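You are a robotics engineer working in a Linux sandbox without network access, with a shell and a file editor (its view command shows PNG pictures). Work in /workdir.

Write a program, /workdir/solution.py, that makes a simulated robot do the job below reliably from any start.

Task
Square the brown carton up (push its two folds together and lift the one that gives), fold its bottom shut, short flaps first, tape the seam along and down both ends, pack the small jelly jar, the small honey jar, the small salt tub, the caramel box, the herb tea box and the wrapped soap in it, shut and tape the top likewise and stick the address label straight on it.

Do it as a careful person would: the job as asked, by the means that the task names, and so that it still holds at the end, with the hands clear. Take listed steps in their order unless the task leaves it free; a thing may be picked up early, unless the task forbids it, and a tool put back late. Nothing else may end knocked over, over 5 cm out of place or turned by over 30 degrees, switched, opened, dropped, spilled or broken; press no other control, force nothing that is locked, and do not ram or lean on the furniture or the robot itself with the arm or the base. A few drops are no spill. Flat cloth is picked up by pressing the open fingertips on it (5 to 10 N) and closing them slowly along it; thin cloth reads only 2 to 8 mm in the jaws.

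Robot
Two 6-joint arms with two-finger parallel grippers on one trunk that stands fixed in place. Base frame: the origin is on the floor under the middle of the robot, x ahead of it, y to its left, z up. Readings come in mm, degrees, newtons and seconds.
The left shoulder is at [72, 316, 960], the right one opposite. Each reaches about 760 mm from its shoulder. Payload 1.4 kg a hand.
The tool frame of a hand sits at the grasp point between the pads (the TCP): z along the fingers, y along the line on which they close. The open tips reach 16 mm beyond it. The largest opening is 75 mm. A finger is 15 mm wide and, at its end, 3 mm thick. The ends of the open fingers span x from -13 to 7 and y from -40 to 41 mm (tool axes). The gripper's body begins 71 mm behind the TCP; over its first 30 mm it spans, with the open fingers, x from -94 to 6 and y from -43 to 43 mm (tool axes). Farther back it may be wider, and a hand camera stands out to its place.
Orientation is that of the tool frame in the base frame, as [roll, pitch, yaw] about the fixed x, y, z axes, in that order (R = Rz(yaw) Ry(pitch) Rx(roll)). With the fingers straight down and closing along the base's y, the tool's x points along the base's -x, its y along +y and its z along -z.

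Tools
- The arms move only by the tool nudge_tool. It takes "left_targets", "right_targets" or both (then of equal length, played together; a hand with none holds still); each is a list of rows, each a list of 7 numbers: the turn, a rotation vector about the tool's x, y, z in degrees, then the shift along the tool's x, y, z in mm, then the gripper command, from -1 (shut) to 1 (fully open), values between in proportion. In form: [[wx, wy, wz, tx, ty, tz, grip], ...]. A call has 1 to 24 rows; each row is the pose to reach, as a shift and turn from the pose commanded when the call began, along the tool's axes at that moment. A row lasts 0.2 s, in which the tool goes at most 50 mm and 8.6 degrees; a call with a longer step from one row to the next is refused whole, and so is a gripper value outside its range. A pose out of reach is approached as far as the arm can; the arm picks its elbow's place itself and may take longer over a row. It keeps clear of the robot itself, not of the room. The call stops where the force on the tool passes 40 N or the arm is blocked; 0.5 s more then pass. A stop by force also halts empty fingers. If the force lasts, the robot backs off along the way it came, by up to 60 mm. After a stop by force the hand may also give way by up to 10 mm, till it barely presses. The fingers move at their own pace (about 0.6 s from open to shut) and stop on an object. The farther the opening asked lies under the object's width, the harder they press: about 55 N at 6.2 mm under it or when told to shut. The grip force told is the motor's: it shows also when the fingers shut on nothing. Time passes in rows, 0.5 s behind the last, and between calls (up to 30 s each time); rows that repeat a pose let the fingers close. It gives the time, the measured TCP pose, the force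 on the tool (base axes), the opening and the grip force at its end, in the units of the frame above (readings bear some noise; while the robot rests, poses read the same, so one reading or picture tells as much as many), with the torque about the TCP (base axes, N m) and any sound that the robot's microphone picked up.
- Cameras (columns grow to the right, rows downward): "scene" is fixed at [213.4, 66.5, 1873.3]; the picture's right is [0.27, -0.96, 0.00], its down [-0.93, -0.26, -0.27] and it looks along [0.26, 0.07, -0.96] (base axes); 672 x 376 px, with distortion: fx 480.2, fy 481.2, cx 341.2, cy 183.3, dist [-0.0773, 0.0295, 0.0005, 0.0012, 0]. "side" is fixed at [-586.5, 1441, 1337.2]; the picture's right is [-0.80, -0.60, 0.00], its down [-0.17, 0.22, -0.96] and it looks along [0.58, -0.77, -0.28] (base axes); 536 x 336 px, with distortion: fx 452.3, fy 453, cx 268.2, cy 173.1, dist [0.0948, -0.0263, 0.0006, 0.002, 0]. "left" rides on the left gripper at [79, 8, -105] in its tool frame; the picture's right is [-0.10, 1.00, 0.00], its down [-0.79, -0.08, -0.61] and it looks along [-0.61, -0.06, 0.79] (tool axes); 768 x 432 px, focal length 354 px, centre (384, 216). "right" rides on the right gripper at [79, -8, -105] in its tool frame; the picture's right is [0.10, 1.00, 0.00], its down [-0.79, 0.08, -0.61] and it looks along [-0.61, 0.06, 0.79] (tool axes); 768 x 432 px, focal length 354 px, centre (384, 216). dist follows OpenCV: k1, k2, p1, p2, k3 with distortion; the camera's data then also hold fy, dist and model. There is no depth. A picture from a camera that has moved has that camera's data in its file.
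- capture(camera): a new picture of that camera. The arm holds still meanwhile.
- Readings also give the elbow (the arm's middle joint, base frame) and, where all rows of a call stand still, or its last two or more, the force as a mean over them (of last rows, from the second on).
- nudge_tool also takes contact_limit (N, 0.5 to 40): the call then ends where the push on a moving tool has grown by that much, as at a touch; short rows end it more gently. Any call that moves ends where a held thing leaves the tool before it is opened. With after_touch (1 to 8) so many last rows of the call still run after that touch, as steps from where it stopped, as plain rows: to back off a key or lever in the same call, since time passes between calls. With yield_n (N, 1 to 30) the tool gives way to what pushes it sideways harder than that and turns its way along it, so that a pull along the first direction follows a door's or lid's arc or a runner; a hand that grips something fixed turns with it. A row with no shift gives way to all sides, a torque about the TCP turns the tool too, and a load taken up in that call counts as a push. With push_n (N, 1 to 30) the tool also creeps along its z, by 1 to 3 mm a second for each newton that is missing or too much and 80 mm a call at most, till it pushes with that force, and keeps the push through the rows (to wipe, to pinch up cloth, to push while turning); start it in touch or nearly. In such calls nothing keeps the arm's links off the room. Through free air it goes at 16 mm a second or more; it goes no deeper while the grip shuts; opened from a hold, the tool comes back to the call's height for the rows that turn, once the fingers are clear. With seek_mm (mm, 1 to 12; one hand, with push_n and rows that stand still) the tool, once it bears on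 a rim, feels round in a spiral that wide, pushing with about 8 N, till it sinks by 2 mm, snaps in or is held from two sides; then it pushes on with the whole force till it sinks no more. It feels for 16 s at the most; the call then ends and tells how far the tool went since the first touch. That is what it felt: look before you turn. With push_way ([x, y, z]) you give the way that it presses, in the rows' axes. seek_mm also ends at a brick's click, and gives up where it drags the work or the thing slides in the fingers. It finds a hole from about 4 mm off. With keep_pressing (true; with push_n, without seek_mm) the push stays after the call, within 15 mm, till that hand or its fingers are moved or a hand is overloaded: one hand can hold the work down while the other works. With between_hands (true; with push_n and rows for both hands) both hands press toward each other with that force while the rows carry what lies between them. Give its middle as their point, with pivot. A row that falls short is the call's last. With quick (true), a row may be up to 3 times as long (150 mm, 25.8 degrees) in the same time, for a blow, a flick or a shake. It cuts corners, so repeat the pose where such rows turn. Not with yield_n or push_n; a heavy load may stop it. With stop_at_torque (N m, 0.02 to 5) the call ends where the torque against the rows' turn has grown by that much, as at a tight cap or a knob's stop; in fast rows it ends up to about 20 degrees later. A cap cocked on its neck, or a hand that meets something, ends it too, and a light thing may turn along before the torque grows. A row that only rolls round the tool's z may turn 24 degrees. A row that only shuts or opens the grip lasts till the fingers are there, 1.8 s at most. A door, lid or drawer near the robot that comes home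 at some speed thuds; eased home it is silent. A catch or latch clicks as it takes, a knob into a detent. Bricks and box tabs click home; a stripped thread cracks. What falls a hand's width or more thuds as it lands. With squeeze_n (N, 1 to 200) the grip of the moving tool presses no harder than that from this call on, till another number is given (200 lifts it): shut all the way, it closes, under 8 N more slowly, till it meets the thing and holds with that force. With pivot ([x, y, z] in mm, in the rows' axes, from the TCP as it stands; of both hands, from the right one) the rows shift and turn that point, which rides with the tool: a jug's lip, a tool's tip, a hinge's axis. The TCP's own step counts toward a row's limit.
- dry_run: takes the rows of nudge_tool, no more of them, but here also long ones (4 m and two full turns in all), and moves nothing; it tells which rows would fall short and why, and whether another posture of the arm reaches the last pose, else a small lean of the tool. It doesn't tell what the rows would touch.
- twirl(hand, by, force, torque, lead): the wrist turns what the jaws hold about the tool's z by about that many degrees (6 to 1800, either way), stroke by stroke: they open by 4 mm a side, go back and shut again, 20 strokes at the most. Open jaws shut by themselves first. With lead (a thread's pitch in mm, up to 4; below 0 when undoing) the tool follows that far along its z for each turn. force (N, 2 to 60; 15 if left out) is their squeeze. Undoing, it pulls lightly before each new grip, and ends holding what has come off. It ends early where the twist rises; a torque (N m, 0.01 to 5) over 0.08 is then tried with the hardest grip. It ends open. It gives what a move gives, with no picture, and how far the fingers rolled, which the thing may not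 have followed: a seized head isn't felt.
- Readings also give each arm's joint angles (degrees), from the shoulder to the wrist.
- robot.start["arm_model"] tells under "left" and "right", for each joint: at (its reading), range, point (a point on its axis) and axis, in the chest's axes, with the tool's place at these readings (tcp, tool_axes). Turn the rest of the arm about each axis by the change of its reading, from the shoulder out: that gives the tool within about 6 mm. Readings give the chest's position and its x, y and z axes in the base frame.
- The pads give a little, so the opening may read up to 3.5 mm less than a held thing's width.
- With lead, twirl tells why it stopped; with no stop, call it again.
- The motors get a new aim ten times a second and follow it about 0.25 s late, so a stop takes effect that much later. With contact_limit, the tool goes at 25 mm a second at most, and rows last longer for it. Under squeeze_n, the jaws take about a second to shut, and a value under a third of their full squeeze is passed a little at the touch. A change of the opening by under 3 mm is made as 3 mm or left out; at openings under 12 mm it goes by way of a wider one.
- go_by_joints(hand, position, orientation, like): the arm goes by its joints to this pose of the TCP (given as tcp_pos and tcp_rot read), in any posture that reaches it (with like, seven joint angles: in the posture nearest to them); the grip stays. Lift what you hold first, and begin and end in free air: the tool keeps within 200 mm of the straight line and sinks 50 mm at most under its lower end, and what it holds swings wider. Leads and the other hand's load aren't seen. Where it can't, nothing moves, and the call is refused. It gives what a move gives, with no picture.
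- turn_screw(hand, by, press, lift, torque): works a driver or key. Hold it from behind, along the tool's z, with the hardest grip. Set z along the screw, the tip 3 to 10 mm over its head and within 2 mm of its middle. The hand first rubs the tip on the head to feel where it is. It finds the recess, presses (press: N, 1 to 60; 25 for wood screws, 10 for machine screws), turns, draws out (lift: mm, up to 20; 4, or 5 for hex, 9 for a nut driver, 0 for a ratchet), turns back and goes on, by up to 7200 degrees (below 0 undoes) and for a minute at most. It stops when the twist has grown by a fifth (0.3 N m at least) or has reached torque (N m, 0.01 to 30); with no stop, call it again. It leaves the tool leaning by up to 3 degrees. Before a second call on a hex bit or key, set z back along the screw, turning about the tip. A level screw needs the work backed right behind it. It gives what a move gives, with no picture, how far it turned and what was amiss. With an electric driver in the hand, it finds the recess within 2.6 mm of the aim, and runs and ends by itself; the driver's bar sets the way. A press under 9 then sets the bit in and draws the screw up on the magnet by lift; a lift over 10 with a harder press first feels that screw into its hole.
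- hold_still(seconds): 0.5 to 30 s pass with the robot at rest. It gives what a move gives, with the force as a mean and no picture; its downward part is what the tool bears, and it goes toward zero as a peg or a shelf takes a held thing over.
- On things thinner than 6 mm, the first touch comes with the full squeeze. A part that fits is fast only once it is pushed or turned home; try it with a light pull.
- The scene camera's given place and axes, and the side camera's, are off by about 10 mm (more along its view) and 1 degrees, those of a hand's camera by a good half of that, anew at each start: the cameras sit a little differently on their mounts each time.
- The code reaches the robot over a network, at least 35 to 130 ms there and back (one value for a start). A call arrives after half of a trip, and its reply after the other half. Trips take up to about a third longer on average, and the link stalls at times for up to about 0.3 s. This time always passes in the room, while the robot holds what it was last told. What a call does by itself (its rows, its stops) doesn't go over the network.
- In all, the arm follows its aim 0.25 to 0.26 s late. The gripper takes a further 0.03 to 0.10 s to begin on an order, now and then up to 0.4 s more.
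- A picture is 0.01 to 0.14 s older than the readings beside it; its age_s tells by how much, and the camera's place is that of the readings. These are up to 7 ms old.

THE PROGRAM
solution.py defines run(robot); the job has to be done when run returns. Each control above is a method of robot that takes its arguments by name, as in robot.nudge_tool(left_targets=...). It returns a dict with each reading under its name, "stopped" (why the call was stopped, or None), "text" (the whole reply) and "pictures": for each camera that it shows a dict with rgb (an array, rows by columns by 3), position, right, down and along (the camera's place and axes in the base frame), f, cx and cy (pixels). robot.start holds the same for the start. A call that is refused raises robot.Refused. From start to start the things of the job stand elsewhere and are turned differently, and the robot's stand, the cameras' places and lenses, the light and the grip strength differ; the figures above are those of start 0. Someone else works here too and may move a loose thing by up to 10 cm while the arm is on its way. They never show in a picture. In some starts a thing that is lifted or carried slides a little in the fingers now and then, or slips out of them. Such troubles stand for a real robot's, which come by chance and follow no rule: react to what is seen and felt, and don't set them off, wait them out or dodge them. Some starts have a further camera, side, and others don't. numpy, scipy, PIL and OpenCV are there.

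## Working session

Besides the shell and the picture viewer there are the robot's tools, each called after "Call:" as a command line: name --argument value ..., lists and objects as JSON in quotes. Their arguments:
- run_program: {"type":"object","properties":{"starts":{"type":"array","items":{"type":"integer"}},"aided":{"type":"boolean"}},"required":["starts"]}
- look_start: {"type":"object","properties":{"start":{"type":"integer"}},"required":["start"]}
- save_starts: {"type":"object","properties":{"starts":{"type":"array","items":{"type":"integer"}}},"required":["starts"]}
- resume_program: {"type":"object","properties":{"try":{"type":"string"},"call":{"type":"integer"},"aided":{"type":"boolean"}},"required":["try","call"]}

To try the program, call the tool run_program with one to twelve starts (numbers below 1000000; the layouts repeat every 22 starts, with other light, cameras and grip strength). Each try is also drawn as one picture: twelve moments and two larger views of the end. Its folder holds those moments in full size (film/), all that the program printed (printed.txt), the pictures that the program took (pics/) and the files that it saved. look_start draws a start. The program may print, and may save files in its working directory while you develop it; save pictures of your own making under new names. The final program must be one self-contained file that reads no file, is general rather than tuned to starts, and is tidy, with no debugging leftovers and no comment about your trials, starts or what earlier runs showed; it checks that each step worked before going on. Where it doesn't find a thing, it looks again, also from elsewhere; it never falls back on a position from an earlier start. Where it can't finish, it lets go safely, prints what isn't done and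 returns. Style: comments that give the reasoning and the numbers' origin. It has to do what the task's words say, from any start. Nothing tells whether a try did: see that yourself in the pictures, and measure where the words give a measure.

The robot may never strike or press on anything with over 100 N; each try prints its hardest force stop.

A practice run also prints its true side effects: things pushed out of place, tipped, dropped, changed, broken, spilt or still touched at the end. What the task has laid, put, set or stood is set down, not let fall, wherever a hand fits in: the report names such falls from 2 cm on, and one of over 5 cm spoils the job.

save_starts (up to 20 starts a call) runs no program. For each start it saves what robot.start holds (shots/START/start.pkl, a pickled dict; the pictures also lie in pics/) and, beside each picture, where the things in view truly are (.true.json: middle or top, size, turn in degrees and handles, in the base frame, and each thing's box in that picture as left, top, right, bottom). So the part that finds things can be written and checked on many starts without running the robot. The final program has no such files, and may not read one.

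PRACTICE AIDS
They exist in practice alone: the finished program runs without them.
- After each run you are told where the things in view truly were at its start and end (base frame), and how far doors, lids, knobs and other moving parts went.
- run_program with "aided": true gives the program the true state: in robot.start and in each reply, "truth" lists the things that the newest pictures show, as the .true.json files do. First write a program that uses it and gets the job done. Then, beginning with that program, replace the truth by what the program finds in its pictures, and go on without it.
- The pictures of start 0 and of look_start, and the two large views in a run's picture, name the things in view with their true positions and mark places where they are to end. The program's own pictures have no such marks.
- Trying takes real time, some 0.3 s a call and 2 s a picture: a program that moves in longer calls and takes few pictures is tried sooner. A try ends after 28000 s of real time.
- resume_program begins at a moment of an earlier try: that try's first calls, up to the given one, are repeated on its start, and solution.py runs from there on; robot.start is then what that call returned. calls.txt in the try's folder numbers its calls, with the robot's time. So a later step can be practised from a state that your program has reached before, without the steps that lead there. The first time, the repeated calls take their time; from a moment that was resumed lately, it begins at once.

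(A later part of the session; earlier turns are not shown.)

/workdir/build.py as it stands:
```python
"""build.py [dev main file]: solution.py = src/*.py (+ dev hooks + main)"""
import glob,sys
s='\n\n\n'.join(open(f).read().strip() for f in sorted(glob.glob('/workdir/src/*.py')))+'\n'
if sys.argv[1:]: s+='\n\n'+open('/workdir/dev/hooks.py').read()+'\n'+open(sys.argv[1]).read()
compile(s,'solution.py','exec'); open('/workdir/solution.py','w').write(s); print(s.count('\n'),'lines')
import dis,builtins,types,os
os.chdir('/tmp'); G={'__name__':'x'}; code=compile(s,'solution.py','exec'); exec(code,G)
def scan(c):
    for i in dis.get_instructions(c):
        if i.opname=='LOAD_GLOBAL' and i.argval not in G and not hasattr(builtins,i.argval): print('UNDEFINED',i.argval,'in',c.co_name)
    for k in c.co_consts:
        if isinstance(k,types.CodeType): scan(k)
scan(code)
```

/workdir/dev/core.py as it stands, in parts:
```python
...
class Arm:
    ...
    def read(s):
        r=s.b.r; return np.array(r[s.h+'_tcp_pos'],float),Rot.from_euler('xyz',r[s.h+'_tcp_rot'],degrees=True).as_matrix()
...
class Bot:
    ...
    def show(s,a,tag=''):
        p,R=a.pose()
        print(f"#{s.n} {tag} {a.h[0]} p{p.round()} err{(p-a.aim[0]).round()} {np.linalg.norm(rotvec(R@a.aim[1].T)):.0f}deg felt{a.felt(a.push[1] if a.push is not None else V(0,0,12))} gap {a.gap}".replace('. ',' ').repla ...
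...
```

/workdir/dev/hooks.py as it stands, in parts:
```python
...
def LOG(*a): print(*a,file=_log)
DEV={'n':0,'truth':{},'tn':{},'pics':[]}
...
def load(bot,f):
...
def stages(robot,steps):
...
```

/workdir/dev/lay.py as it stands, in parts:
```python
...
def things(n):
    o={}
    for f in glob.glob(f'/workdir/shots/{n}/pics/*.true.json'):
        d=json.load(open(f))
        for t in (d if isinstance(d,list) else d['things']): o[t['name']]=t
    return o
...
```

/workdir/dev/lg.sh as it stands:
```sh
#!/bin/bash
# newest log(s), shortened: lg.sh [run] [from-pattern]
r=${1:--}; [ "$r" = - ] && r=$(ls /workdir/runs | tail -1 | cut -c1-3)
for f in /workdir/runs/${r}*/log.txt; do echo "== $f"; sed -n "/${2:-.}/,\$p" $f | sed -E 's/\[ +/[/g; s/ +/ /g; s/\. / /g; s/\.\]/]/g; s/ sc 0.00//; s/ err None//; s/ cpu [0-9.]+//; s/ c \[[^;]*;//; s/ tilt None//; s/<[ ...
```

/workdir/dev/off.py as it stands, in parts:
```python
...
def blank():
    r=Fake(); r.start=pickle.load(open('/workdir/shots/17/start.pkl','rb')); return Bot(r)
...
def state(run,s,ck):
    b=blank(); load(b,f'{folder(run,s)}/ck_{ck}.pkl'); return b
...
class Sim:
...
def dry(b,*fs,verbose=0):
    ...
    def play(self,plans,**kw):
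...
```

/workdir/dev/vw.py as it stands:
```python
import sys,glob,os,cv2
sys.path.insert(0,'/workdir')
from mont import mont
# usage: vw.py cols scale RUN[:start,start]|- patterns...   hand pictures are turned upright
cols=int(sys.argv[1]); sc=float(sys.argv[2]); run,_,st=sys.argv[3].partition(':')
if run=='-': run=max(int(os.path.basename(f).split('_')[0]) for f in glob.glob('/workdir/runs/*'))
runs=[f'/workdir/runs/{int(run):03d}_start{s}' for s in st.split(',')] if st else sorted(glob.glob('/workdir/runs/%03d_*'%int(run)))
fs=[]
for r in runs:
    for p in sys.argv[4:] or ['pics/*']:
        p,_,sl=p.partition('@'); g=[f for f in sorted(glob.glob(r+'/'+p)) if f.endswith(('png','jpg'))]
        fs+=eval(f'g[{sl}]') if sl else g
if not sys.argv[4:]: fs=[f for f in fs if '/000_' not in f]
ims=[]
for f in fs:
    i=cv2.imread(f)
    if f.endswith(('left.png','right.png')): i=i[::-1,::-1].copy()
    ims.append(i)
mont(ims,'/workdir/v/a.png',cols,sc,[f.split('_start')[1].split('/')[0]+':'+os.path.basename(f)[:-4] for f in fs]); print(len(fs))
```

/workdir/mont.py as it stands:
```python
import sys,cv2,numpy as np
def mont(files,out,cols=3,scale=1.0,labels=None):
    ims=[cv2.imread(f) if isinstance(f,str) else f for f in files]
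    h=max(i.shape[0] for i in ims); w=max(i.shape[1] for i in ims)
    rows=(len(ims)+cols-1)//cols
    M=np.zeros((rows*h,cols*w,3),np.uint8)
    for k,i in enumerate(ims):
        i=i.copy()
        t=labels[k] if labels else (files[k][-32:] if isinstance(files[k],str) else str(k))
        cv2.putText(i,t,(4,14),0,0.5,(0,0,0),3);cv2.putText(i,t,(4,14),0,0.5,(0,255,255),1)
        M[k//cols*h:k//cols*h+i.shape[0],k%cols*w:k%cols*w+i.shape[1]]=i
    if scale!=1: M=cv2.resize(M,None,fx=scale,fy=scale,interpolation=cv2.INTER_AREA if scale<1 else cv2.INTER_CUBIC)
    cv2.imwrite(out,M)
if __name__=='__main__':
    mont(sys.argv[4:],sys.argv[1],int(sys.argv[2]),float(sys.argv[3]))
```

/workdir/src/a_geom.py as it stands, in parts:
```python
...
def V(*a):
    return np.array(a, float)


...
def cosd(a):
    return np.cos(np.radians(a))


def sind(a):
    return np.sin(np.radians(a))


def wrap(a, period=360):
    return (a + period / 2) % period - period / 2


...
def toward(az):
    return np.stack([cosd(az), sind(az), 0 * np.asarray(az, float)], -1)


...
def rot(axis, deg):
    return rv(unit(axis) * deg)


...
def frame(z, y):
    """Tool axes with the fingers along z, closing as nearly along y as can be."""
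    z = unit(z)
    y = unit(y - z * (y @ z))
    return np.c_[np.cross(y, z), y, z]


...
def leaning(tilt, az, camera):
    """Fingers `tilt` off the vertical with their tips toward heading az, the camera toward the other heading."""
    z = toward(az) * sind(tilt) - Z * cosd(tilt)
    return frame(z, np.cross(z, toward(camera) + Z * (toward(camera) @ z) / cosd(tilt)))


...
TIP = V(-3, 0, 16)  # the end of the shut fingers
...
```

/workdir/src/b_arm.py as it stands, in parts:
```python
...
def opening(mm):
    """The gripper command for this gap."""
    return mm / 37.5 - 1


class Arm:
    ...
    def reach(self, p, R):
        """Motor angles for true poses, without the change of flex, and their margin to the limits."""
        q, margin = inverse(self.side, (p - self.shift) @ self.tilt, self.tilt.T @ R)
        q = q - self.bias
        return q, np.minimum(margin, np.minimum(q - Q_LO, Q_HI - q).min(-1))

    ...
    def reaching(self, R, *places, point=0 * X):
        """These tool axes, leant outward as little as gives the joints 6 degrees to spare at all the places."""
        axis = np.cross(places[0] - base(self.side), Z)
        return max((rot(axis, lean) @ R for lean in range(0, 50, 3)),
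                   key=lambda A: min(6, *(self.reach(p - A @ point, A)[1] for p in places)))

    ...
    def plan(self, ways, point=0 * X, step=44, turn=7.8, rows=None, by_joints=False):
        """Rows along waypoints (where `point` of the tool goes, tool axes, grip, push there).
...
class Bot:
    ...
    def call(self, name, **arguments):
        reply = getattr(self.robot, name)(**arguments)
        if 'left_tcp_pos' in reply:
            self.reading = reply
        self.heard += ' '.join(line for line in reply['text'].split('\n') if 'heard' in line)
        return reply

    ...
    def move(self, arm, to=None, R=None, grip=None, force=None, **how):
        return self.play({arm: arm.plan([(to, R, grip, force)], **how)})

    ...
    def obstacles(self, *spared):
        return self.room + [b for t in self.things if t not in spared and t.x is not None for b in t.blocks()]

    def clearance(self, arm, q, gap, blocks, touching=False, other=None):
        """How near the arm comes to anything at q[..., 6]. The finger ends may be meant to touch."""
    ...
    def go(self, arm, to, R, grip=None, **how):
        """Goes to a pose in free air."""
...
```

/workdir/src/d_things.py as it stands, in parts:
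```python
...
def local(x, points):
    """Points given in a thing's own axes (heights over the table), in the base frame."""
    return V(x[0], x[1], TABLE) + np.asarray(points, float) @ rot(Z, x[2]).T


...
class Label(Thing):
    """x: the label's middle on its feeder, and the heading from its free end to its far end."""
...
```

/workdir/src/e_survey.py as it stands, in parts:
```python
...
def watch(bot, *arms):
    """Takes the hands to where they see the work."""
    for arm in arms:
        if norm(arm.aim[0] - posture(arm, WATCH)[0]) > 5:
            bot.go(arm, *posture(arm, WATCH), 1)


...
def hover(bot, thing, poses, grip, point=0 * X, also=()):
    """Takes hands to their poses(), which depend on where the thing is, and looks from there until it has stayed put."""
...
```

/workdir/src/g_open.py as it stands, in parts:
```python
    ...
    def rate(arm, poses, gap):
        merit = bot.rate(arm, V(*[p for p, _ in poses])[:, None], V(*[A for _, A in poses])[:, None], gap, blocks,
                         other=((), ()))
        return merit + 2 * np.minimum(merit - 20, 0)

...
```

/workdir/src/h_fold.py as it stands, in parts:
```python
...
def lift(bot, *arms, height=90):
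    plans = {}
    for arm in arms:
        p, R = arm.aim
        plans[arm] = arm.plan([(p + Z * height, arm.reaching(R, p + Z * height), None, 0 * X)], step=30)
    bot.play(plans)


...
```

View /workdir/v/a.png

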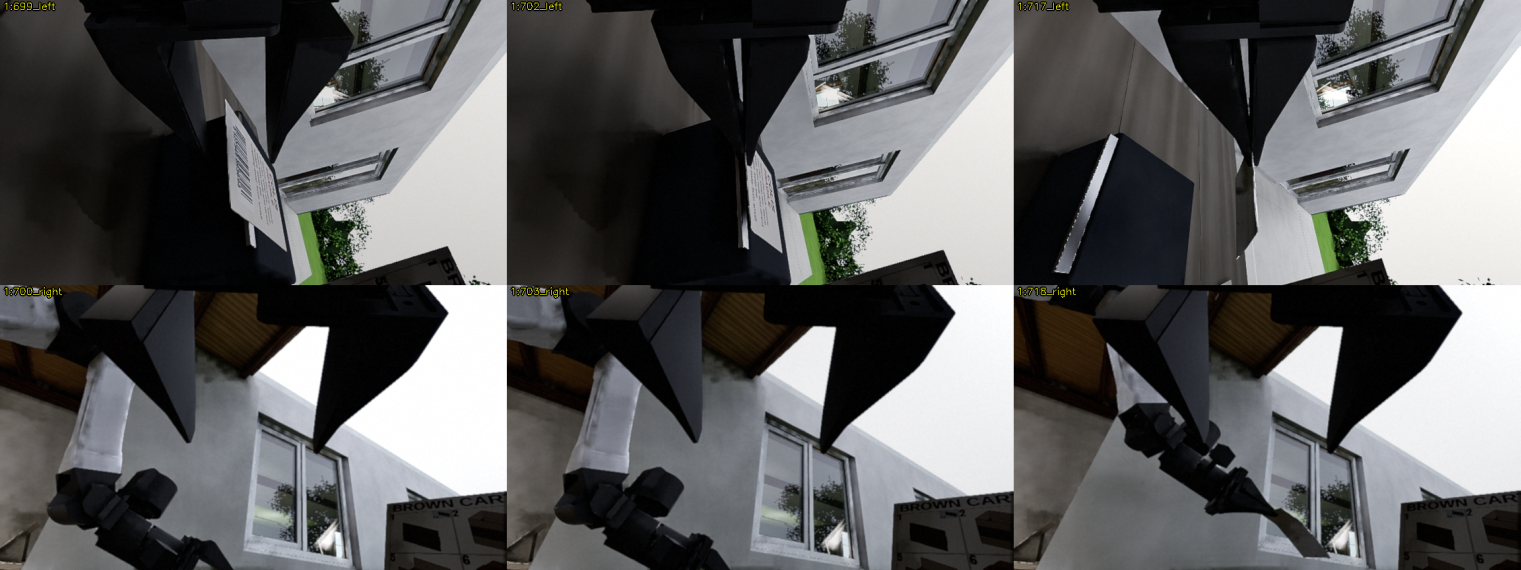

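```bash
cd /workdir; cat > /tmp/t11.py <<'E'
exec(open('/workdir/dev/off.py').read())
b=blank(); L=b.left
for s in range(22):
    T={}
    for f in glob.glob(f'/workdir/shots/{s}/pics/*.true.json'):
        d=json.load(open(f)); d=d if isinstance(d,list) else d.get('things',d)
        for t in d: T[t['name']]=t
    l=T['address label']; x=V(*l['centre'][:2],l['yaw']+90); o=''
    for lean in (10,20,30,40,50):
        best=(-99,)
        for side in (1,-1):
            d=toward(x[2]); p=local(x,(-42,0,75)); A=frame(d*cosd(lean)-Z*sind(lean),side*Z)
            ps=V(p,p-30*d,p+80*Z)-A@TIP
            q,m=L.reach(ps,np.array([A]*3)); c=b.clearance(L,q,30,b.room,True,((),()))
            best=max(best,(min(m.min(),c.min()),side,m.min(),c.min()))
        o+=f' | {lean}: s{best[1]:2d} m{best[2]:4.0f} c{best[3]:4.0f}'
    print(f'{s:2d}',x.astype(int),o)
E
export OMP_NUM_THREADS=1 OPENBLAS_NUM_THREADS=1; python3 /tmp/t11.py; sed -n '/^class Thing/,/^def search/p' src/c_see.py
```

```text
 0 [555 435   0]  | 10: s-1 m  -8 c  26 | 20: s-1 m  14 c  37 | 30: s-1 m  36 c  58 | 40: s-1 m  42 c  77 | 50: s-1 m  49 c  86
 1 [659 353  -9]  | 10: s-1 m   8 c  44 | 20: s-1 m  28 c  56 | 30: s-1 m  42 c  68 | 40: s-1 m  45 c  77 | 50: s-1 m  47 c  86
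 2 [698 325 -32]  | 10: s-1 m  34 c  44 | 20: s-1 m  38 c  56 | 30: s-1 m  41 c  63 | 40: s-1 m  29 c  63 | 50: s-1 m   9 c  56
 3 [504 385  12]  | 10: s 1 m -38 c -26 | 20: s 1 m -16 c -15 | 30: s 1 m  12 c   6 | 40: s 1 m  19 c  46 | 50: s 1 m  27 c  86
 4 [563 261 -21]  | 10: s-1 m  -9 c  44 | 20: s-1 m  14 c  56 | 30: s-1 m  35 c  68 | 40: s-1 m  40 c  77 | 50: s-1 m  48 c  86
 5 [467 282 -25]  | 10: s-1 m -17 c -22 | 20: s-1 m  11 c  -9 | 30: s-1 m  20 c  18 | 40: s-1 m  24 c  55 | 50: s-1 m  31 c  86
 6 [622 353  27]  | 10: s 1 m   8 c  44 | 20: s 1 m  29 c  56 | 30: s 1 m  49 c  68 | 40: s 1 m  53 c  77 | 50: s 1 m  55 c  86
 7 [747 434  -6]  | 10: s-1 m  30 c  44 | 20: s-1 m  39 c  54 | 30: s-1 m  39 c  59 | 40: s-1 m  25 c  57 | 50: s 1 m  13 c  64
 8 [578 424  18]  | 10: s 1 m -13 c  44 | 20: s 1 m   7 c  56 | 30: s 1 m  30 c  68 | 40: s 1 m  36 c  77 | 50: s 1 m  37 c  86
 9 [563 470  17]  | 10: s-1 m -15 c  27 | 20: s-1 m   6 c  37 | 30: s-1 m  28 c  56 | 40: s-1 m  34 c  77 | 50: s-1 m  35 c  86
10 [555 485   0]  | 10: s-1 m   1 c  44 | 20: s-1 m  23 c  54 | 30: s-1 m  44 c  68 | 40: s-1 m  50 c  77 | 50: s-1 m  56 c  86
11 [657 318  31]  | 10: s 1 m  23 c  44 | 20: s 1 m  42 c  56 | 30: s 1 m  47 c  68 | 40: s 1 m  53 c  77 | 50: s 1 m  41 c  78
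12 [634 353  -8]  | 10: s-1 m   3 c  44 | 20: s-1 m  23 c  56 | 30: s-1 m  42 c  68 | 40: s-1 m  45 c  77 | 50: s-1 m  47 c  86
13 [585 334   2]  | 10: s-1 m -16 c  42 | 20: s-1 m   4 c  53 | 30: s-1 m  27 c  68 | 40: s-1 m  34 c  77 | 50: s-1 m  35 c  86
14 [450 529  16]  | 10: s-1 m -22 c -29 | 20: s-1 m   2 c -21 | 30: s-1 m  22 c  -4 | 40: s-1 m  27 c  33 | 50: s-1 m  34 c  73
15 [705 433 -33]  | 10: s-1 m  22 c  28 | 20: s-1 m  17 c  36 | 30: s-1 m   2 c  34 | 40: s 1 m -19 c  69 | 50: s 1 m -22 c  65
16 [605 385   0]  | 10: s-1 m  -6 c  44 | 20: s-1 m  14 c  56 | 30: s-1 m  36 c  68 | 40: s-1 m  41 c  77 | 50: s-1 m  42 c  86
17 [555 335   0]  | 10: s-1 m -22 c  14 | 20: s-1 m  -1 c  26 | 30: s-1 m  23 c  46 | 40: s-1 m  30 c  77 | 50: s-1 m  38 c  86
18 [524 322  29]  | 10: s 1 m  -2 c  41 | 20: s 1 m  24 c  55 | 30: s 1 m  35 c  68 | 40: s 1 m  40 c  77 | 50: s 1 m  46 c  86
19 [505 335   0]  | 10: s-1 m -37 c -34 | 20: s-1 m -14 c -22 | 30: s-1 m  14 c  -1 | 40: s-1 m  19 c  40 | 50: s-1 m  27 c  84
20 [553 422  17]  | 10: s 1 m -20 c  32 | 20: s 1 m   1 c  43 | 30: s 1 m  25 c  63 | 40: s 1 m  33 c  77 | 50: s 1 m  36 c  86
21 [676 423  16]  | 10: s 1 m   8 c  44 | 20: s 1 m  26 c  56 | 30: s 1 m  34 c  68 | 40: s 1 m  35 c  77 | 50: s 1 m  36 c  84
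class Thing:
    """Something to be seen: x holds its pose, `spread` how far a fit may expect to move each entry."""
    spread = V(25, 25, 15)
    reaches, enough = (12, 8, 5, 3), (0.45, 15)  # for a fit: the search widths, and the least support and points
    yaws, turns = (0,), (0,)  # the headings that a search tries, and those that the fits after it add

    def __init__(self, name, colour, x=None):
        self.name, self.colour, self.x = name, colour, x
        self.support = 0.0  # the share of its visible outline that the last fit found
        self.found = 0  # the number of outline points that it found

    @property
    def p(self):
        return V(self.x[0], self.x[1], TABLE)

    def parts(self, x):
        raise NotImplementedError

    def bulk(self):
        """The parts that can hide other things."""
        return self.parts(self.x)

    def confirm(self, views, others, pose):
        """Fits the outline from this pose on, and tells whether enough of it was there."""
        self.x = pose if self.x is None else np.r_[pose, self.x[3:]]
        fit(views, [self], others, self.reaches)
        return self.support > self.enough[0] and self.found > self.enough[1]


def outline(view, thing, others):
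    """Points every 5 px on the thing's outline: the corners they lie between, pixels, normals."""
    shape = view.hidden.shape
    own, hidden = np.zeros(shape, np.uint8), view.hidden.copy()
    for other in others:
        if other is not thing and other.x is not None:
            for part in other.bulk():
                pixels, depth = view.project(part)
                if depth.min() > 20:
                    fill(hidden, pixels + 3 * unit(pixels - pixels.mean(0)))
    rows, first = [], 0
    for part in thing.parts(thing.x):
        pixels, depth = view.project(part)
        if depth.min() > 20:
            fill(own, pixels)
            hull = cv2.convexHull(pixels.astype(np.float32), returnPoints=False)[:, 0]
            for i, j in zip(hull, np.roll(hull, -1)):
                edge = pixels[j] - pixels[i]
                count = min(int(norm(edge) / 5 + 0.6), 200)
                if count:
                    t = (np.arange(count) + 0.5) / count
                    normal = unit(V(edge[1], -edge[0]))
                    # Even steps in the picture are uneven along the edge itself.
                    rows.append(np.c_[np.full((count, 2), (first + i, first + j)),
                                      t * depth[i] / (t * depth[i] + (1 - t) * depth[j]),
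                                      pixels[i] + t[:, None] * edge, np.tile(normal, (count, 1))])
        first += len(part)
    rows = np.concatenate(rows) if rows else np.zeros((0, 7))
    rows = rows[(rows[:, 3:5] > 6).all(1) & (rows[:, 3:5] < V(*shape[::-1]) - 7).all(1)]
    u, v = np.rint(rows[:, 3:5] + 2.5 * rows[:, 5:]).astype(int).T
    return rows[(own[v, u] == 0) & (hidden[v, u] == 0)], hidden


def find_edges(image, hidden, rows, reach):
    """For each outline point, how far out along its normal the colour steps down, and how much."""
    half = max(2.0, reach / 3)
    steps = np.arange(-reach - half, reach + half + 0.01, half / 4)
    grid = (rows[:, None, 3:5] + rows[:, None, 5:] * steps[:, None]).astype(np.float32)
    values = cv2.remap(image, grid[..., 0], grid[..., 1], cv2.INTER_LINEAR)
    blind = cv2.remap(hidden, grid[..., 0], grid[..., 1], cv2.INTER_NEAREST, borderValue=1)
    window = np.lib.stride_tricks.sliding_window_view
    drop = window(values, 9, 1) @ V(1, 1, 1, 1, 0, -1, -1, -1, -1) / (4 * FULL) * (window(blind, 9, 1).max(-1) == 0)
    steps = steps[4:-4]
    k = (drop * (1 - 0.3 * abs(steps) / reach)).argmax(1)
    i, inner = np.arange(len(k)), k.clip(1, len(steps) - 2)
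    a, b, c = drop[i, inner - 1], drop[i, inner], drop[i, inner + 1]
    offset = steps[inner] + half / 4 * np.clip(0.5 * (a - c) / np.minimum(a - 2 * b + c, -1e-6), -1, 1)
    return offset, b * (k == inner)


SCENE_SPREAD = V(8, 8, 15, 0.8, 0.8, 0.8)  # the scene camera is told to about 10 mm and 1 degree
SHAKE = V(1, 1, 1, 0.15, 0.15, 0.15)  # what calibration leaves of one picture's own error


def fit(views, things, others=(), reaches=(12, 8, 5, 3, 3), calibrate=False, spread=None):
    """Gauss-Newton fit of the things' poses, with the edges searched ever nearer (px)."""
    cameras = {v.arm: v.error for v in views} if calibrate else {}
    errors = list(cameras.values())
    shakes = [np.zeros(6) for _ in views]
    for t in things:
        t.x = np.array(t.x, float)
    unknown = errors + [t.x for t in things] + shakes
    sigma = np.concatenate([arm.spread if arm else SCENE_SPREAD for arm in cameras]
                           + [t.spread if spread is None else spread for t in things] + [SHAKE] * len(views))
    first = dict(zip(map(id, unknown), np.cumsum([0] + [len(u) for u in unknown])))
    prior = np.concatenate([arm.usual if arm else np.zeros(6) for arm in cameras] + unknown[len(errors):])

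    def columns(u):
        return slice(first[id(u)], first[id(u)] + len(u))

    for reach in reaches:
        H, g = np.diag(sigma ** -2.0), (prior - np.concatenate(unknown)) / sigma ** 2
        points = [np.concatenate(t.parts(t.x)) for t in things]
        slopes = [np.stack([(np.concatenate(t.parts(t.x + 0.1 * d)) - P) / 0.1 for d in np.eye(len(t.x))], -1)
                  for t, P in zip(things, points)]
        counts = np.zeros((len(things), 2))
        for view, shake in zip(views, shakes):
            eye, axes = view.pose(view.error)
            view.eye, view.axes = eye + shake[:3], rv(shake[3:]) @ axes
            if calibrate:
                moved = [view.pose(view.error + 0.01 * d) for d in np.eye(len(view.error))]
                sway = np.array([np.r_[e - eye, rotvec(a @ axes.T)] for e, a in moved]).T / 0.01
            for thing, P, dP, count in zip(things, points, slopes, counts):
                rows, hidden = outline(view, thing, others)
                if len(rows) < 3:
                    continue
                zoom = view.K[0, 0] / norm(thing.p - view.eye)  # px per mm
                offset, drop = find_edges(view.map(thing.colour), hidden, rows, max(3, reach * min(1, 1.5 * zoom)))
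                i, j, t = rows[:, 0].astype(int), rows[:, 1].astype(int), rows[:, 2:3]
                sight = P[i] * (1 - t) + P[j] * t - view.eye
                n = rows[:, 5:]
                pull = np.c_[n, -(n * rows[:, 3:5]).sum(1)] @ view.K @ view.axes.T / (sight @ view.axes[:, 2:])
                J = np.zeros((len(rows), len(prior)))
                J[:, columns(thing.x)] = np.einsum('ni,nik->nk', pull, dP[i] * (1 - t[..., None]) + dP[j] * t[..., None])
                J[:, columns(shake)] = -np.c_[pull, np.radians(np.cross(sight, pull))]
                if calibrate:
                    J[:, columns(view.error)] = J[:, columns(shake)] @ sway
                scale = max(1.0, reach / 3)
                weight = ramp(drop, 0.15, 0.45) / (scale ** 2 + offset ** 2)
                H += J.T @ (J * weight[:, None])
                g += J.T @ (weight * offset)
                count += ((drop > 0.2) & (abs(offset) < 2)).sum(), len(rows)
        step = np.linalg.solve(H, g)
        for u in unknown:
            u += step[columns(u)]
    for arm in filter(None, cameras):
        arm.recalibrate()
    for view in views:
        view.eye, view.axes = view.pose(view.error)
    doubt = np.sqrt(np.diag(np.linalg.inv(H)))
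    for thing, (found, tried) in zip(things, counts):
        thing.found, thing.support, thing.doubt = int(found), found / max(tried, 1), doubt[columns(thing.x)]


def search(views, probes, xs, ys, yaws, taken=()):
```

```bash
cd /workdir; cat > src/l_label.py <<'E'
# =====================================================================================
# The label. It is taken by the end that overhangs its feeder, and laid along one long flap as the instructions show.
# =====================================================================================
FREE = 99.0  # its length beyond the fingertips
SAG = 13.0  # how much steeper than the fingers it hangs
SPOT = V(0, 33, 0)  # its middle on the carton's top


def label_axes(az, lean, side):
    return frame(toward(az) * cosd(lean) - Z * sind(lean), side * Z)


def take_label(bot):
    L, label = bot.left, bot.label

    def way(lean, side):
        p, d = local(label.x, (57 - FREE, 0, Label.HEIGHT)), toward(label.x[2])
        return V(p - d * 28 + Z * 8, p - d * 18, p, p + d * 15 + Z * 60, p + d * 15 + Z * 110), label_axes(label.x[2], lean, side)

    def merit(choice):
        ps, R = way(*choice)
        return bot.rate(L, (ps - R @ TIP)[None], R, 36, bot.obstacles(label))[0] - 0.3 * choice[0]

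    choice = max(((lean, side) for lean in DEV.get('leans', range(15, 46, 5)) for side in (1, -1)), key=merit)
    hover(bot, label, lambda: {L: (way(*choice)[0][0], way(*choice)[1])}, opening(36), TIP)
    ps, R = way(*choice)
    bot.play({L: L.plan([(p, R) for p in ps[1:3]], TIP, step=10)})
    lt(bot, 'left')
    bot.play({L: L.plan([(None, None, -1)])}, squeeze_n=200)
    lt(bot, 'left')
    bot.play({L: L.plan([(p,) for p in ps[3:]], TIP, step=12)})
    lt(bot, 'left')
    L.held = V(*[(*(TIP + V(x, 0, z)), 22) for x in (-20, 20) for z in (20, 50, 80)])
    bot.things.remove(label)
    return choice[1]


def on_top(carton, along, left=0, up=0):
    return carton.top + rot(Z, carton.x[2]) @ (SPOT + V(along, left, up))


def lay_label(bot, side):
    """The far end touches first. From then on the fingers come down round it, so that the label neither drags nor buckles."""
    L, R, carton = bot.left, bot.right, bot.carton

    def tip(slope):
        return on_top(carton, 57 - FREE * cosd(slope), up=3 + FREE * sind(slope))

    def thumb():
        return leaning(30, carton.x[2] + 120, carton.x[2] - 60)

    hover(bot, carton, lambda: {L: (tip(30 + SAG) + Z * 25, label_axes(carton.x[2], 30, side))}, None, TIP, [R])
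    lt(bot, 'scene', 'right')
    for slope in (30 + SAG, 35, 26, 17, 9, 2):
        bot.move(L, tip(slope), label_axes(carton.x[2], 30, side), point=TIP, rows=2)
        lt(bot, 'right')
    L.held = None
    bot.go(R, on_top(carton, 40, up=35), R.reaching(thumb(), on_top(carton, 40, up=35), point=TIP), -1, point=TIP)
    bot.play({R: R.plan([(on_top(carton, 40), None, None, -2 * Z), (None, None, None, -8 * Z)], TIP, rows=3)})
    lt(bot, 'scene', 'left')
    bot.move(L, tip(2) + Z * 6, grip=opening(14), point=TIP, rows=3)
    lt(bot, 'scene', 'left')
    bot.move(L, tip(2) + Z * 8 - toward(carton.x[2]) * 45, point=TIP, step=8)
    lt(bot, 'scene', 'left')
    lift(bot, L, R, height=50)
    watch(bot, L, R)
    lt(bot, 'scene', 'left', 'right')
E
cat >> dev/hooks.py <<'E'

def lt(bot,*cams):
    if not hasattr(bot.robot,'capture'): return
    for c in cams or ('scene',): bot.call('capture',camera=c)
    T=DEV['truth']; t=T['address label']; c=bot.carton; M=rot(Z,c.x[2]); LOG('      LABEL',DEV['n']-DEV['tn']['address label'],t['centre'],((V(*t['centre'])-c.top)@M).round(),round(wrap(t['yaw']+90-T.get('brown carton',{'yaw':0})['yaw'],180)),t['tilt'],t['foot_top_z'],bot.heard); bot.heard=''
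E
cat > dev/x.py <<'E'
def ex(bot):
    DEV['leans']=(40,); bot.heard=''; bot.side=take_label(bot)
STEPS=[('end',ex),('lay',lambda b:lay_label(b,b.side))]
def run(robot): stages(robot,STEPS)
E
cat > /tmp/t8.py <<'E'
exec(open('/workdir/dev/off.py').read())
b=state(88,1,'end'); DEV['carton']=1; DEV['flap']=0
dry(b,lambda b:lay_label(b,take_label(b)),verbose=1)
E
export OMP_NUM_THREADS=1 OPENBLAS_NUM_THREADS=1; python3 /tmp/t8.py | tail -1; python3 build.py dev/x.py
```

```text
t32 lay_labelL:carto29=-23
2507 lines
```

Call:
resume_program --try "088_start1" --call 629 --aided true

```text
start 1: the program ran to its end; ended at 887 s after 43 calls; force stops 0; side effects: none; picture: runs/090_start1/film.png
truly, at the start (base frame, mm): brown carton middle [539.0, -40.0, 722.0], turned -100.0 degrees; small jelly jar middle [438.0, 242.0, 751.0], turned -137.0 degrees; brown carton inside top [495.0, -32.0, 798.0], turned -100.0 degrees; small honey jar middle [545.0, 364.0, 751.0], turned -42.0 degrees; small salt tub middle [525.0, 496.0, 750.0], turned 70.0 degrees; caramel box middle [377.0, -52.0, 750.0], turned -107.0 degrees; herb tea box middle [419.0, -373.0, 752.0], turned -89.0 degrees; wrapped soap middle [419.0, -461.0, 737.0], turned -116.0 degrees; address label middle [659.0, 353.0, 795.0], turned -99.0 degrees; brown carton back bottom flap middle [427.0, -173.0, 731.0], turned to 0.0 degrees (shut 90.0, open 0.0); brown carton right bottom flap middle [425.0, -208.0, 724.0], turned to -0.0 degrees (shut 90.0, open 0.0); brown carton front bottom flap middle [452.0, -25.0, 722.0], turned to 0.0 degrees (shut 90.0, open 0.0); brown carton left bottom flap middle [461.0, 9.0, 728.0], turned to 0.0 degrees (shut 90.0, open 0.0); brown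 carton back wall middle [514.0, -188.0, 731.0], turned to 178.0 degrees (shut 90.0, open 0.0); brown carton left wall middle [545.0, -5.0, 728.0], turned to 2.0 degrees (shut 90.0, open 0.0); brown carton back top flap middle [602.0, -203.0, 731.0], turned to 0.0 degrees (shut 90.0, open 0.0)
truly, at the end (base frame, mm): brown carton middle [461.0, -112.0, 772.0], turned 152.0 degrees; address label middle [513.0, -14.0, 826.0], turned -119.0 degrees; brown carton front top flap middle [479.0, -79.0, 823.0], turned to 90.2 degrees (shut 90.0, open 0.0); brown carton right top flap middle [431.0, -9.0, 819.0], turned to 90.0 degrees (shut 90.0, open 0.0); brown carton right wall middle [398.0, 8.0, 772.0], turned to 89.5 degrees (shut 90.0, open 0.0); brown carton back top flap middle [514.0, -10.0, 823.0], turned to 90.3 degrees (shut 90.0, open 0.0); brown carton front bottom flap middle [479.0, -79.0, 722.0], turned to 90.0 degrees (shut 90.0, open 0.0); brown carton back wall middle [532.0, 24.0, 772.0], turned to 90.5 degrees (shut 90.0, open 0.0); brown carton left wall middle [595.0, -97.0, 772.0], turned to 89.5 degrees (shut 90.0, open 0.0); red tape gun middle [602.0, -422.0, 749.0], turned 50.0 degrees
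truly, parts that move: brown carton back bottom flap turns from 90 (shut) to 0 (open) degrees: 0 at the start, 0 to 0 on the way, 0 at the end; brown carton right bottom flap turns from 90 (shut) to 0 (open) degrees: -0 at the start, -0 to -0 on the way, -0 at the end; brown carton front bottom flap turns from 90 (shut) to 0 (open) degrees: 0 at the start, 0 to 90 on the way, 90 at the end; brown carton left bottom flap turns from 90 (shut) to 0 (open) degrees: 0 at the start, 0 to 0 on the way, 0 at the end; brown carton back wall turns from 90 (shut) to 0 (open) degrees: 178 at the start, 90.5 to 178 on the way, 90.5 at the end; brown carton left wall turns from 90 (shut) to 0 (open) degrees: 2 at the start, 2 to 89.5 on the way, 89.5 at the end; brown carton back top flap turns from 90 (shut) to 0 (open) degrees: 0 at the start, 0 to 90.3 on the way, 90.3 at the end; brown carton front top flap turns from 90 (shut) to 0 (open) degrees: 90.3 at the start, 90.2 to 90.3 on the way, 90.2 at the end
DONE 886
```

```bash
cd /workdir; dev/lg.sh | cut -c1-200; python3 dev/vw.py 3 0.6 - 'pics/*left*@-10:-7' 'pics/*left*@-4:-1' 'pics/*right*@-8::3'
```

```text
== /workdir/runs/090_start1/log.txt
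restored /workdir/runs/088_start1/ck_end.key
CKPT end call 629 t 852
#630 t855 go | l [586 364 802] e[-1 -1 -1] f[1.2 0.5 -1 ] g36
 saw label [653 354 -9] moved 3 sup 0.96/108 sc 0.76 err [-6.3 1.2 0.3] 
#633 t856 take_label | l [612 360 798] e[1 -1 3] f[5.2 0.8 -4.6] g36
 LABEL 0 [659.0, 353.0, 795.0] [-43 423 -32] 19 0 [794.0, 796.0] 
#635 t858 take_label | l [621 359 810] e[10 -1 14] f[4.5 0.7 -4.1] g0
 LABEL 0 [668.0, 352.0, 807.0] [-35 426 -20] 18 1 [795.0, 819.0] 
#637 t861 take_label | l [624 357 901] e[-1 -1 -4] f[-3.3 -0.2 2.6] g0
 LABEL 0 [656.0, 352.0, 868.0] [-45 420 41] 18 51 [825.0, 911.0] 
CKPT lay call 638 t 861
#639 t863 go | l [498 -4 917] e[-2 0 -6] f[-3 1.4 1.9] g0
 saw carton [496 -41 -28 91 86 88 94 98] moved 2 sup 0.88/387 sc 0.54 fb=90 bt=90 ft=90 rt=90 bw=90 lw=90 rw=90
 LABEL 0 [527.0, -24.0, 886.0] [19 29 59] -2 44 [849.0, 923.0] 
#645 t865 lay_label | l [497 -5 898] e[-1 -1 1] f[-1 0.8 1.2] g0
 LABEL 0 [526.0, -23.0, 867.0] [18 29 40] -2 44 [830.0, 904.0] 
#647 t866 lay_label | l [490 0 885] e[-1 0 -1] f[-2.7 1.5 2.1] g0
 LABEL 0 [523.0, -19.0, 858.0] [13 32 31] -1 38 [824.0, 891.0] 
#649 t867 lay_label | l [483 4 873] e[0 0 0] f[-3.1 1.6 2.3] g0
 LABEL 0 [519.0, -17.0, 851.0] [9 31 24] -1 29 [824.0, 878.0] 
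#651 t868 lay_label | l [478 7 858] e[0 1 -1] f[-3.8 1.9 2.5] g0
 LABEL 0 [517.0, -15.0, 844.0] [6 32 17] -1 19 [824.0, 863.0] 
#653 t869 lay_label | l [476 8 843] e[0 0 -2] f[-4.7 2.2 3.3] g0
 LABEL 0 [516.0, -15.0, 836.0] [5 32 9] -1 4 [824.0, 848.0] 
#655 t871 lay_label | l [475 8 838] e[1 0 5] f[-1.3 0.6 0.5] g0
 LABEL 0 [515.0, -15.0, 834.0] [5 31 7] -1 0 [824.0, 844.0] 
#657 t873 go | r [548 -31 866] e[1 0 4] f[0.3 1.2 -1.2] g0
#658 t875 lay_label | r [543 -32 831] e[-4 -2 4] f[0.8 1.5 -10.9] g0
 LABEL 0 [515.0, -15.0, 834.0] [5 31 7] -1 0 [824.0, 844.0] 
#661 t877 lay_label | l [473 10 835] e[-2 2 -4] f[-3.3 1.3 1.8] g14
 LABEL 0 [514.0, -14.0, 829.0] [3 32 2] -1 0 [824.0, 833.0] 
#664 t879 lay_label | l [433 30 837] e[-1 0 -4] f[-3.8 1.7 2.6] g14
 LABEL 0 [513.0, -14.0, 826.0] [2 31 -1] -1 0 [824.0, 827.0] 
#667 t880 lift | l [435 27 893] e[1 -2 2] f[-1.5 0.7 1.5] g14 | r [547 -28 879] e[0 2 2] f[-0.1 0 1.1] g0
#668 t884 go | l [305 232 986] e[-1 -1 -1] f[-1.7 0.9 5.3] g75
#669 t886 go | r [306 -232 988] e[0 1 2] f[0 -0.4 -0.3] g75
 LABEL 0 [513.0, -14.0, 826.0] [2 31 -1] -1 0 [824.0, 827.0] 
CKPT end call 672 t 886
8
```

```bash
cd /workdir; python3 dev/vw.py 3 0.66 - 'pics/*left*@-8:-5' 'pics/*left*@-3:'
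```

```text
6
```

View /workdir/v/a.png

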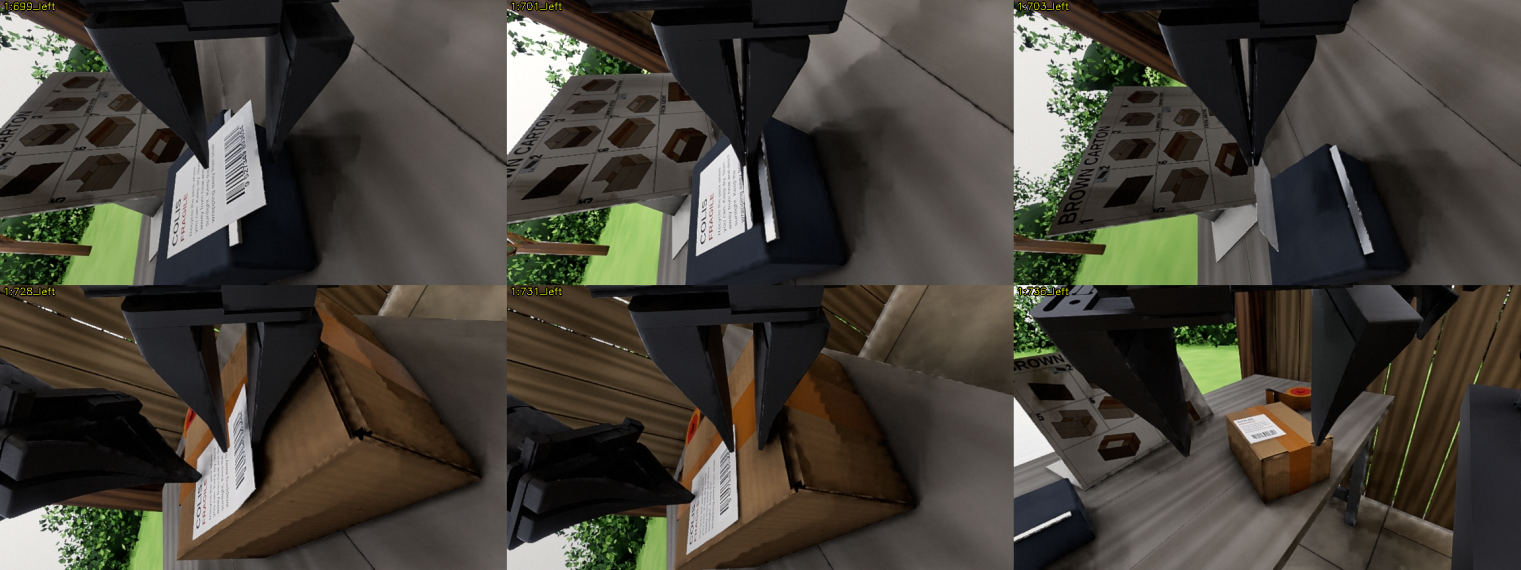

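```bash
cd /workdir; sed -n '1,/^class Thing/p' src/c_see.py; sed -n '/^def search/,$p' src/c_see.py; cat build.py
```

```text
# =====================================================================================
# Seeing. Things are unions of convex parts, and their outlines are fitted to colour edges.
# The same fit, with the arms' errors set free, calibrates the arms and the cameras.
# =====================================================================================
FULL = 190  # colour classes are kept as bytes, with room for a third more than a full match


class View:
    """One picture, scaled so that the grey table reads (1, 1, 1), and its camera's place."""

    def __init__(self, picture, bot, arm=None):
        self.K = np.array([[picture['f'], 0, picture['cx']],
                           [0, picture.get('fy', picture['f']), picture['cy']], [0, 0, 1.0]])
        raw = np.asarray(picture['rgb'], np.uint8)
        if picture.get('dist') is not None:
            raw = cv2.undistort(raw, self.K, np.asarray(picture['dist'], float))
        self.raw, self.arm, self.maps = raw, arm, {}
        u, _, vt = np.linalg.svd(np.c_[picture['right'], picture['down'], picture['along']])
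        self.told = np.asarray(picture['position'], float), u @ vt
        self.postures = [(a, a.joints(), a.gap) for a in bot.arms]
        if arm:
            q = arm.joints()
            self.q, self.gap, self.torque = q - PLAY * arm.lag / STICTION, arm.gap, arm.torque(q, arm.push)
            p, R, _ = forward(arm.side, q)
            self.mount = R.T @ (self.told[0] - p), R.T @ self.told[1]
        self.error = arm.error if arm else bot.scene_error
        self.place()
        self.grey = self.table_grey(bot.greys.setdefault(arm.name if arm else 'scene', []))

    @property
    def rgb(self):
        return cv2.GaussianBlur(self.raw.astype(np.float32), (0, 0), 0.7) / self.grey

    def pose(self, error):
        if not self.arm:
            return self.told[0] + error[:3], rv(error[3:]) @ self.told[1]
        p, R, _ = forward(self.arm.side, self.q + error[OFFSET] + error[FLEX] * self.torque)
        T, shift = self.arm.foot(error)
        return T @ (p + R @ (self.mount[0] + error[CAM_SHIFT])) + shift, T @ R @ rv(error[CAM_TURN]) @ self.mount[1]

    def place(self):
        """Takes up the present calibration, and marks what the robot itself hides."""
        self.eye, self.axes = self.pose(self.error)
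        self.hidden = np.where(self.raw.max(-1) == 0, 1, 0).astype(np.uint8)
        for arm, q, gap in self.postures:
            middles, radii = arm.balls(q, gap)
            skip = HAND_BALLS if arm is self.arm else 0
            for pixel, depth, r in zip(*self.project(middles[skip:]), radii[skip:]):
                if depth > 1.5 * r and abs(pixel).max() < 3000:
                    cv2.circle(self.hidden, tuple(map(int, pixel)), int(self.K[0, 0] * (r + 10) / depth), 1, -1)
        if self.arm:
            g = self.gap / 2
            finger = [(7, g - 2, 19), (7, g + 5, 19), (-12, g - 2, 17), (-26, g - 2, -20), (-92, g - 2, -50),
                      (8, g + 32, -50), (8, g + 32, -72), (8, g - 2, -72)]
            slides = [(x, y, z) for x in (8, -94) for y in (-g - 30, g + 30) for z in (-60, -72)]
            for part in (V(*finger), V(*finger) * V(1, -1, 1), V(*slides)):
                Q = (part - self.mount[0] - self.error[CAM_SHIFT]) @ self.mount[1] @ self.K.T
                fill(self.hidden, Q[:, :2] / Q[:, 2:])

    def project(self, points):
        Q = (points - self.eye) @ self.axes @ self.K.T
        return Q[..., :2] / np.maximum(Q[..., 2:], 1), Q[..., 2]

    def ray(self, pixels):
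        return np.c_[pixels, np.ones(len(pixels))] @ np.linalg.inv(self.K).T @ self.axes.T

    def sample(self, image, points):
        """The picture's values at these points, and which of the points are in sight."""
        pixels, depth = self.project(points)
        height, width = self.hidden.shape
        u, v = np.rint(np.clip(pixels, -1, 2000)).astype(int).T
        u, v = u.T, v.T
        seen = (depth > 30) & (u >= 0) & (v >= 0) & (u < width) & (v < height)
        u, v = u * seen, v * seen
        return image[v, u], seen & (self.hidden[v, u] == 0)

    def table_grey(self, known):
        """The table's colour. A camera keeps its cast, so a picture with little table in it takes that of the others."""
        rgb, seen = self.sample(self.raw, grid(np.arange(330, 760, 8), np.arange(-540, 640, 8), [TABLE]))
        rgb = rgb[seen] + 1.0
        dull = rgb[(np.ptp(rgb, axis=1) < 0.22 * rgb.max(1)) & (rgb.max(1) > 50)]
        if len(dull) > 100:
            known.append(np.median(dull, 0))
        return np.float32(known[-1] if len(dull) > 100 else np.median(known or self.raw.reshape(-1, 3), 0))

    def map(self, colour):
        """How well each pixel fits a colour class, from 0 to FULL."""
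        if colour not in self.maps:
            r, g, b = np.moveaxis(self.rgb, -1, 0)
            total = r + g + b + 0.3  # the constant keeps the grain of dark pixels out
            self.maps[colour] = (FULL * colour((r - b) / total, (2 * g - r - b) / total, total / 3.3)).astype(np.uint8)
        return self.maps[colour]


def sightings(views, colour, points):
    """The sum of a colour class over the views that show each point, and their number."""
    samples = [view.sample(view.map(colour), points) for view in views]
    return sum(value * seen / FULL for value, seen in samples), sum(seen for _, seen in samples)


def fill(image, pixels):
    hull = cv2.convexHull(np.clip(pixels * 4, -30000, 30000).astype(np.int32))
    cv2.fillConvexPoly(image, hull, 1, shift=2)


def ramp(x, zero, one):
    return np.clip((x - zero) / (one - zero), 0, 1)


class Thing:
def search(views, probes, xs, ys, yaws, taken=()):
    """Scores poses on a grid by probes: groups of (points in the thing's axes, colour, wanted 1 or 0).

    Each group gives the mean agreement over all sightings of its points; the worst group counts most.
    """
    poses = np.stack(np.meshgrid(xs, ys, yaws, indexing='ij'), -1).reshape(-1, 3).astype(float)
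    score = np.ones(len(poses))
    for box in taken:
        score *= block_distance(poses * LEVEL + Z * box[0][2], box) > 12
    alive = np.nonzero(score)[0]
    for points, colour, wanted in probes if len(alive) else ():
        for some in np.array_split(alive, len(alive) // 8000 + 1):
            along = toward(poses[some, 2])[:, None]
            world = (poses[some, None] * LEVEL + along * points[:, :1]
                     + np.cross(Z, along) * points[:, 1:2] + Z * (TABLE + points[:, 2:]))
            total, count = (a.sum(1) for a in sightings(views, colour, world))
            score[some] *= (total if wanted else count - total) / (count + 0.3 * len(points))
        keep = score[alive] > 0.25 * score[alive].max()
        score[alive[~keep]] = 0
        alive = alive[keep]
        if not len(alive):
            break
    return poses, score


def grid(xs, ys, zs):
    return np.stack(np.meshgrid(xs, ys, zs, indexing='ij'), -1).reshape(-1, 3).astype(float)


def find_mount(arm, views):
    """Where the camera sits on the hand, from the two open fingertips.

    They are what stays dark in all pictures. Their ends lie at (4.3, +-39, 16) in tool axes.
    """
    grey = np.max([v.rgb.mean(-1) for v in views], 0)
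    dark = (grey < 0.5 * (np.percentile(grey[300:350, 150:620], 20) + np.median(grey[110:150, 220:550])))
    count, labels = cv2.connectedComponents(dark.astype(np.uint8))
    tips = []
    for x0, x1 in ((220, 384), (384, 550)):
        finger = np.bincount(labels[260:300, x0:x1].ravel(), minlength=count + 1)[1:].argmax() + 1
        ys, xs = np.nonzero(labels[:, x0:x1] == finger)
        if len(ys):
            tips.append((x0 + xs[ys <= ys.min() + 2].mean(), ys.min() - 1.0, 1))
    if len(tips) == 2:
        view = views[0]
        rays = unit(V(*tips) @ np.linalg.inv(view.K).T @ view.mount[1].T)
        across = [np.eye(3) - np.outer(r, r) for r in rays]
        ends = [V(4.3, k * (view.gap / 2 + 1.5), 16) for k in (-1, 1)]
        eye = np.linalg.solve(sum(across), sum(A @ e for A, e in zip(across, ends)))
        if norm(eye - view.mount[0]) < 40 and max(norm(A @ (e - eye)) for A, e in zip(across, ends)) < 1.5:
            arm.error[CAM_SHIFT] = arm.usual[CAM_SHIFT] = eye - view.mount[0]
            arm.spread[CAM_SHIFT] = 0.7
            return True
    return False


"""build.py [dev main file]: solution.py = src/*.py (+ dev hooks + main)"""
import glob,sys
s='\n\n\n'.join(open(f).read().strip() for f in sorted(glob.glob('/workdir/src/*.py')))+'\n'
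if sys.argv[1:]: s+='\n\n'+open('/workdir/dev/hooks.py').read()+'\n'+open(sys.argv[1]).read()
compile(s,'solution.py','exec'); open('/workdir/solution.py','w').write(s); print(s.count('\n'),'lines')
import dis,builtins,types,os
os.chdir('/tmp'); G={'__name__':'x'}; code=compile(s,'solution.py','exec'); exec(code,G)
def scan(c):
    for i in dis.get_instructions(c):
        if i.opname=='LOAD_GLOBAL' and i.argval not in G and not hasattr(builtins,i.argval): print('UNDEFINED',i.argval,'in',c.co_name)
    for k in c.co_consts:
        if isinstance(k,types.CodeType): scan(k)
scan(code)
```

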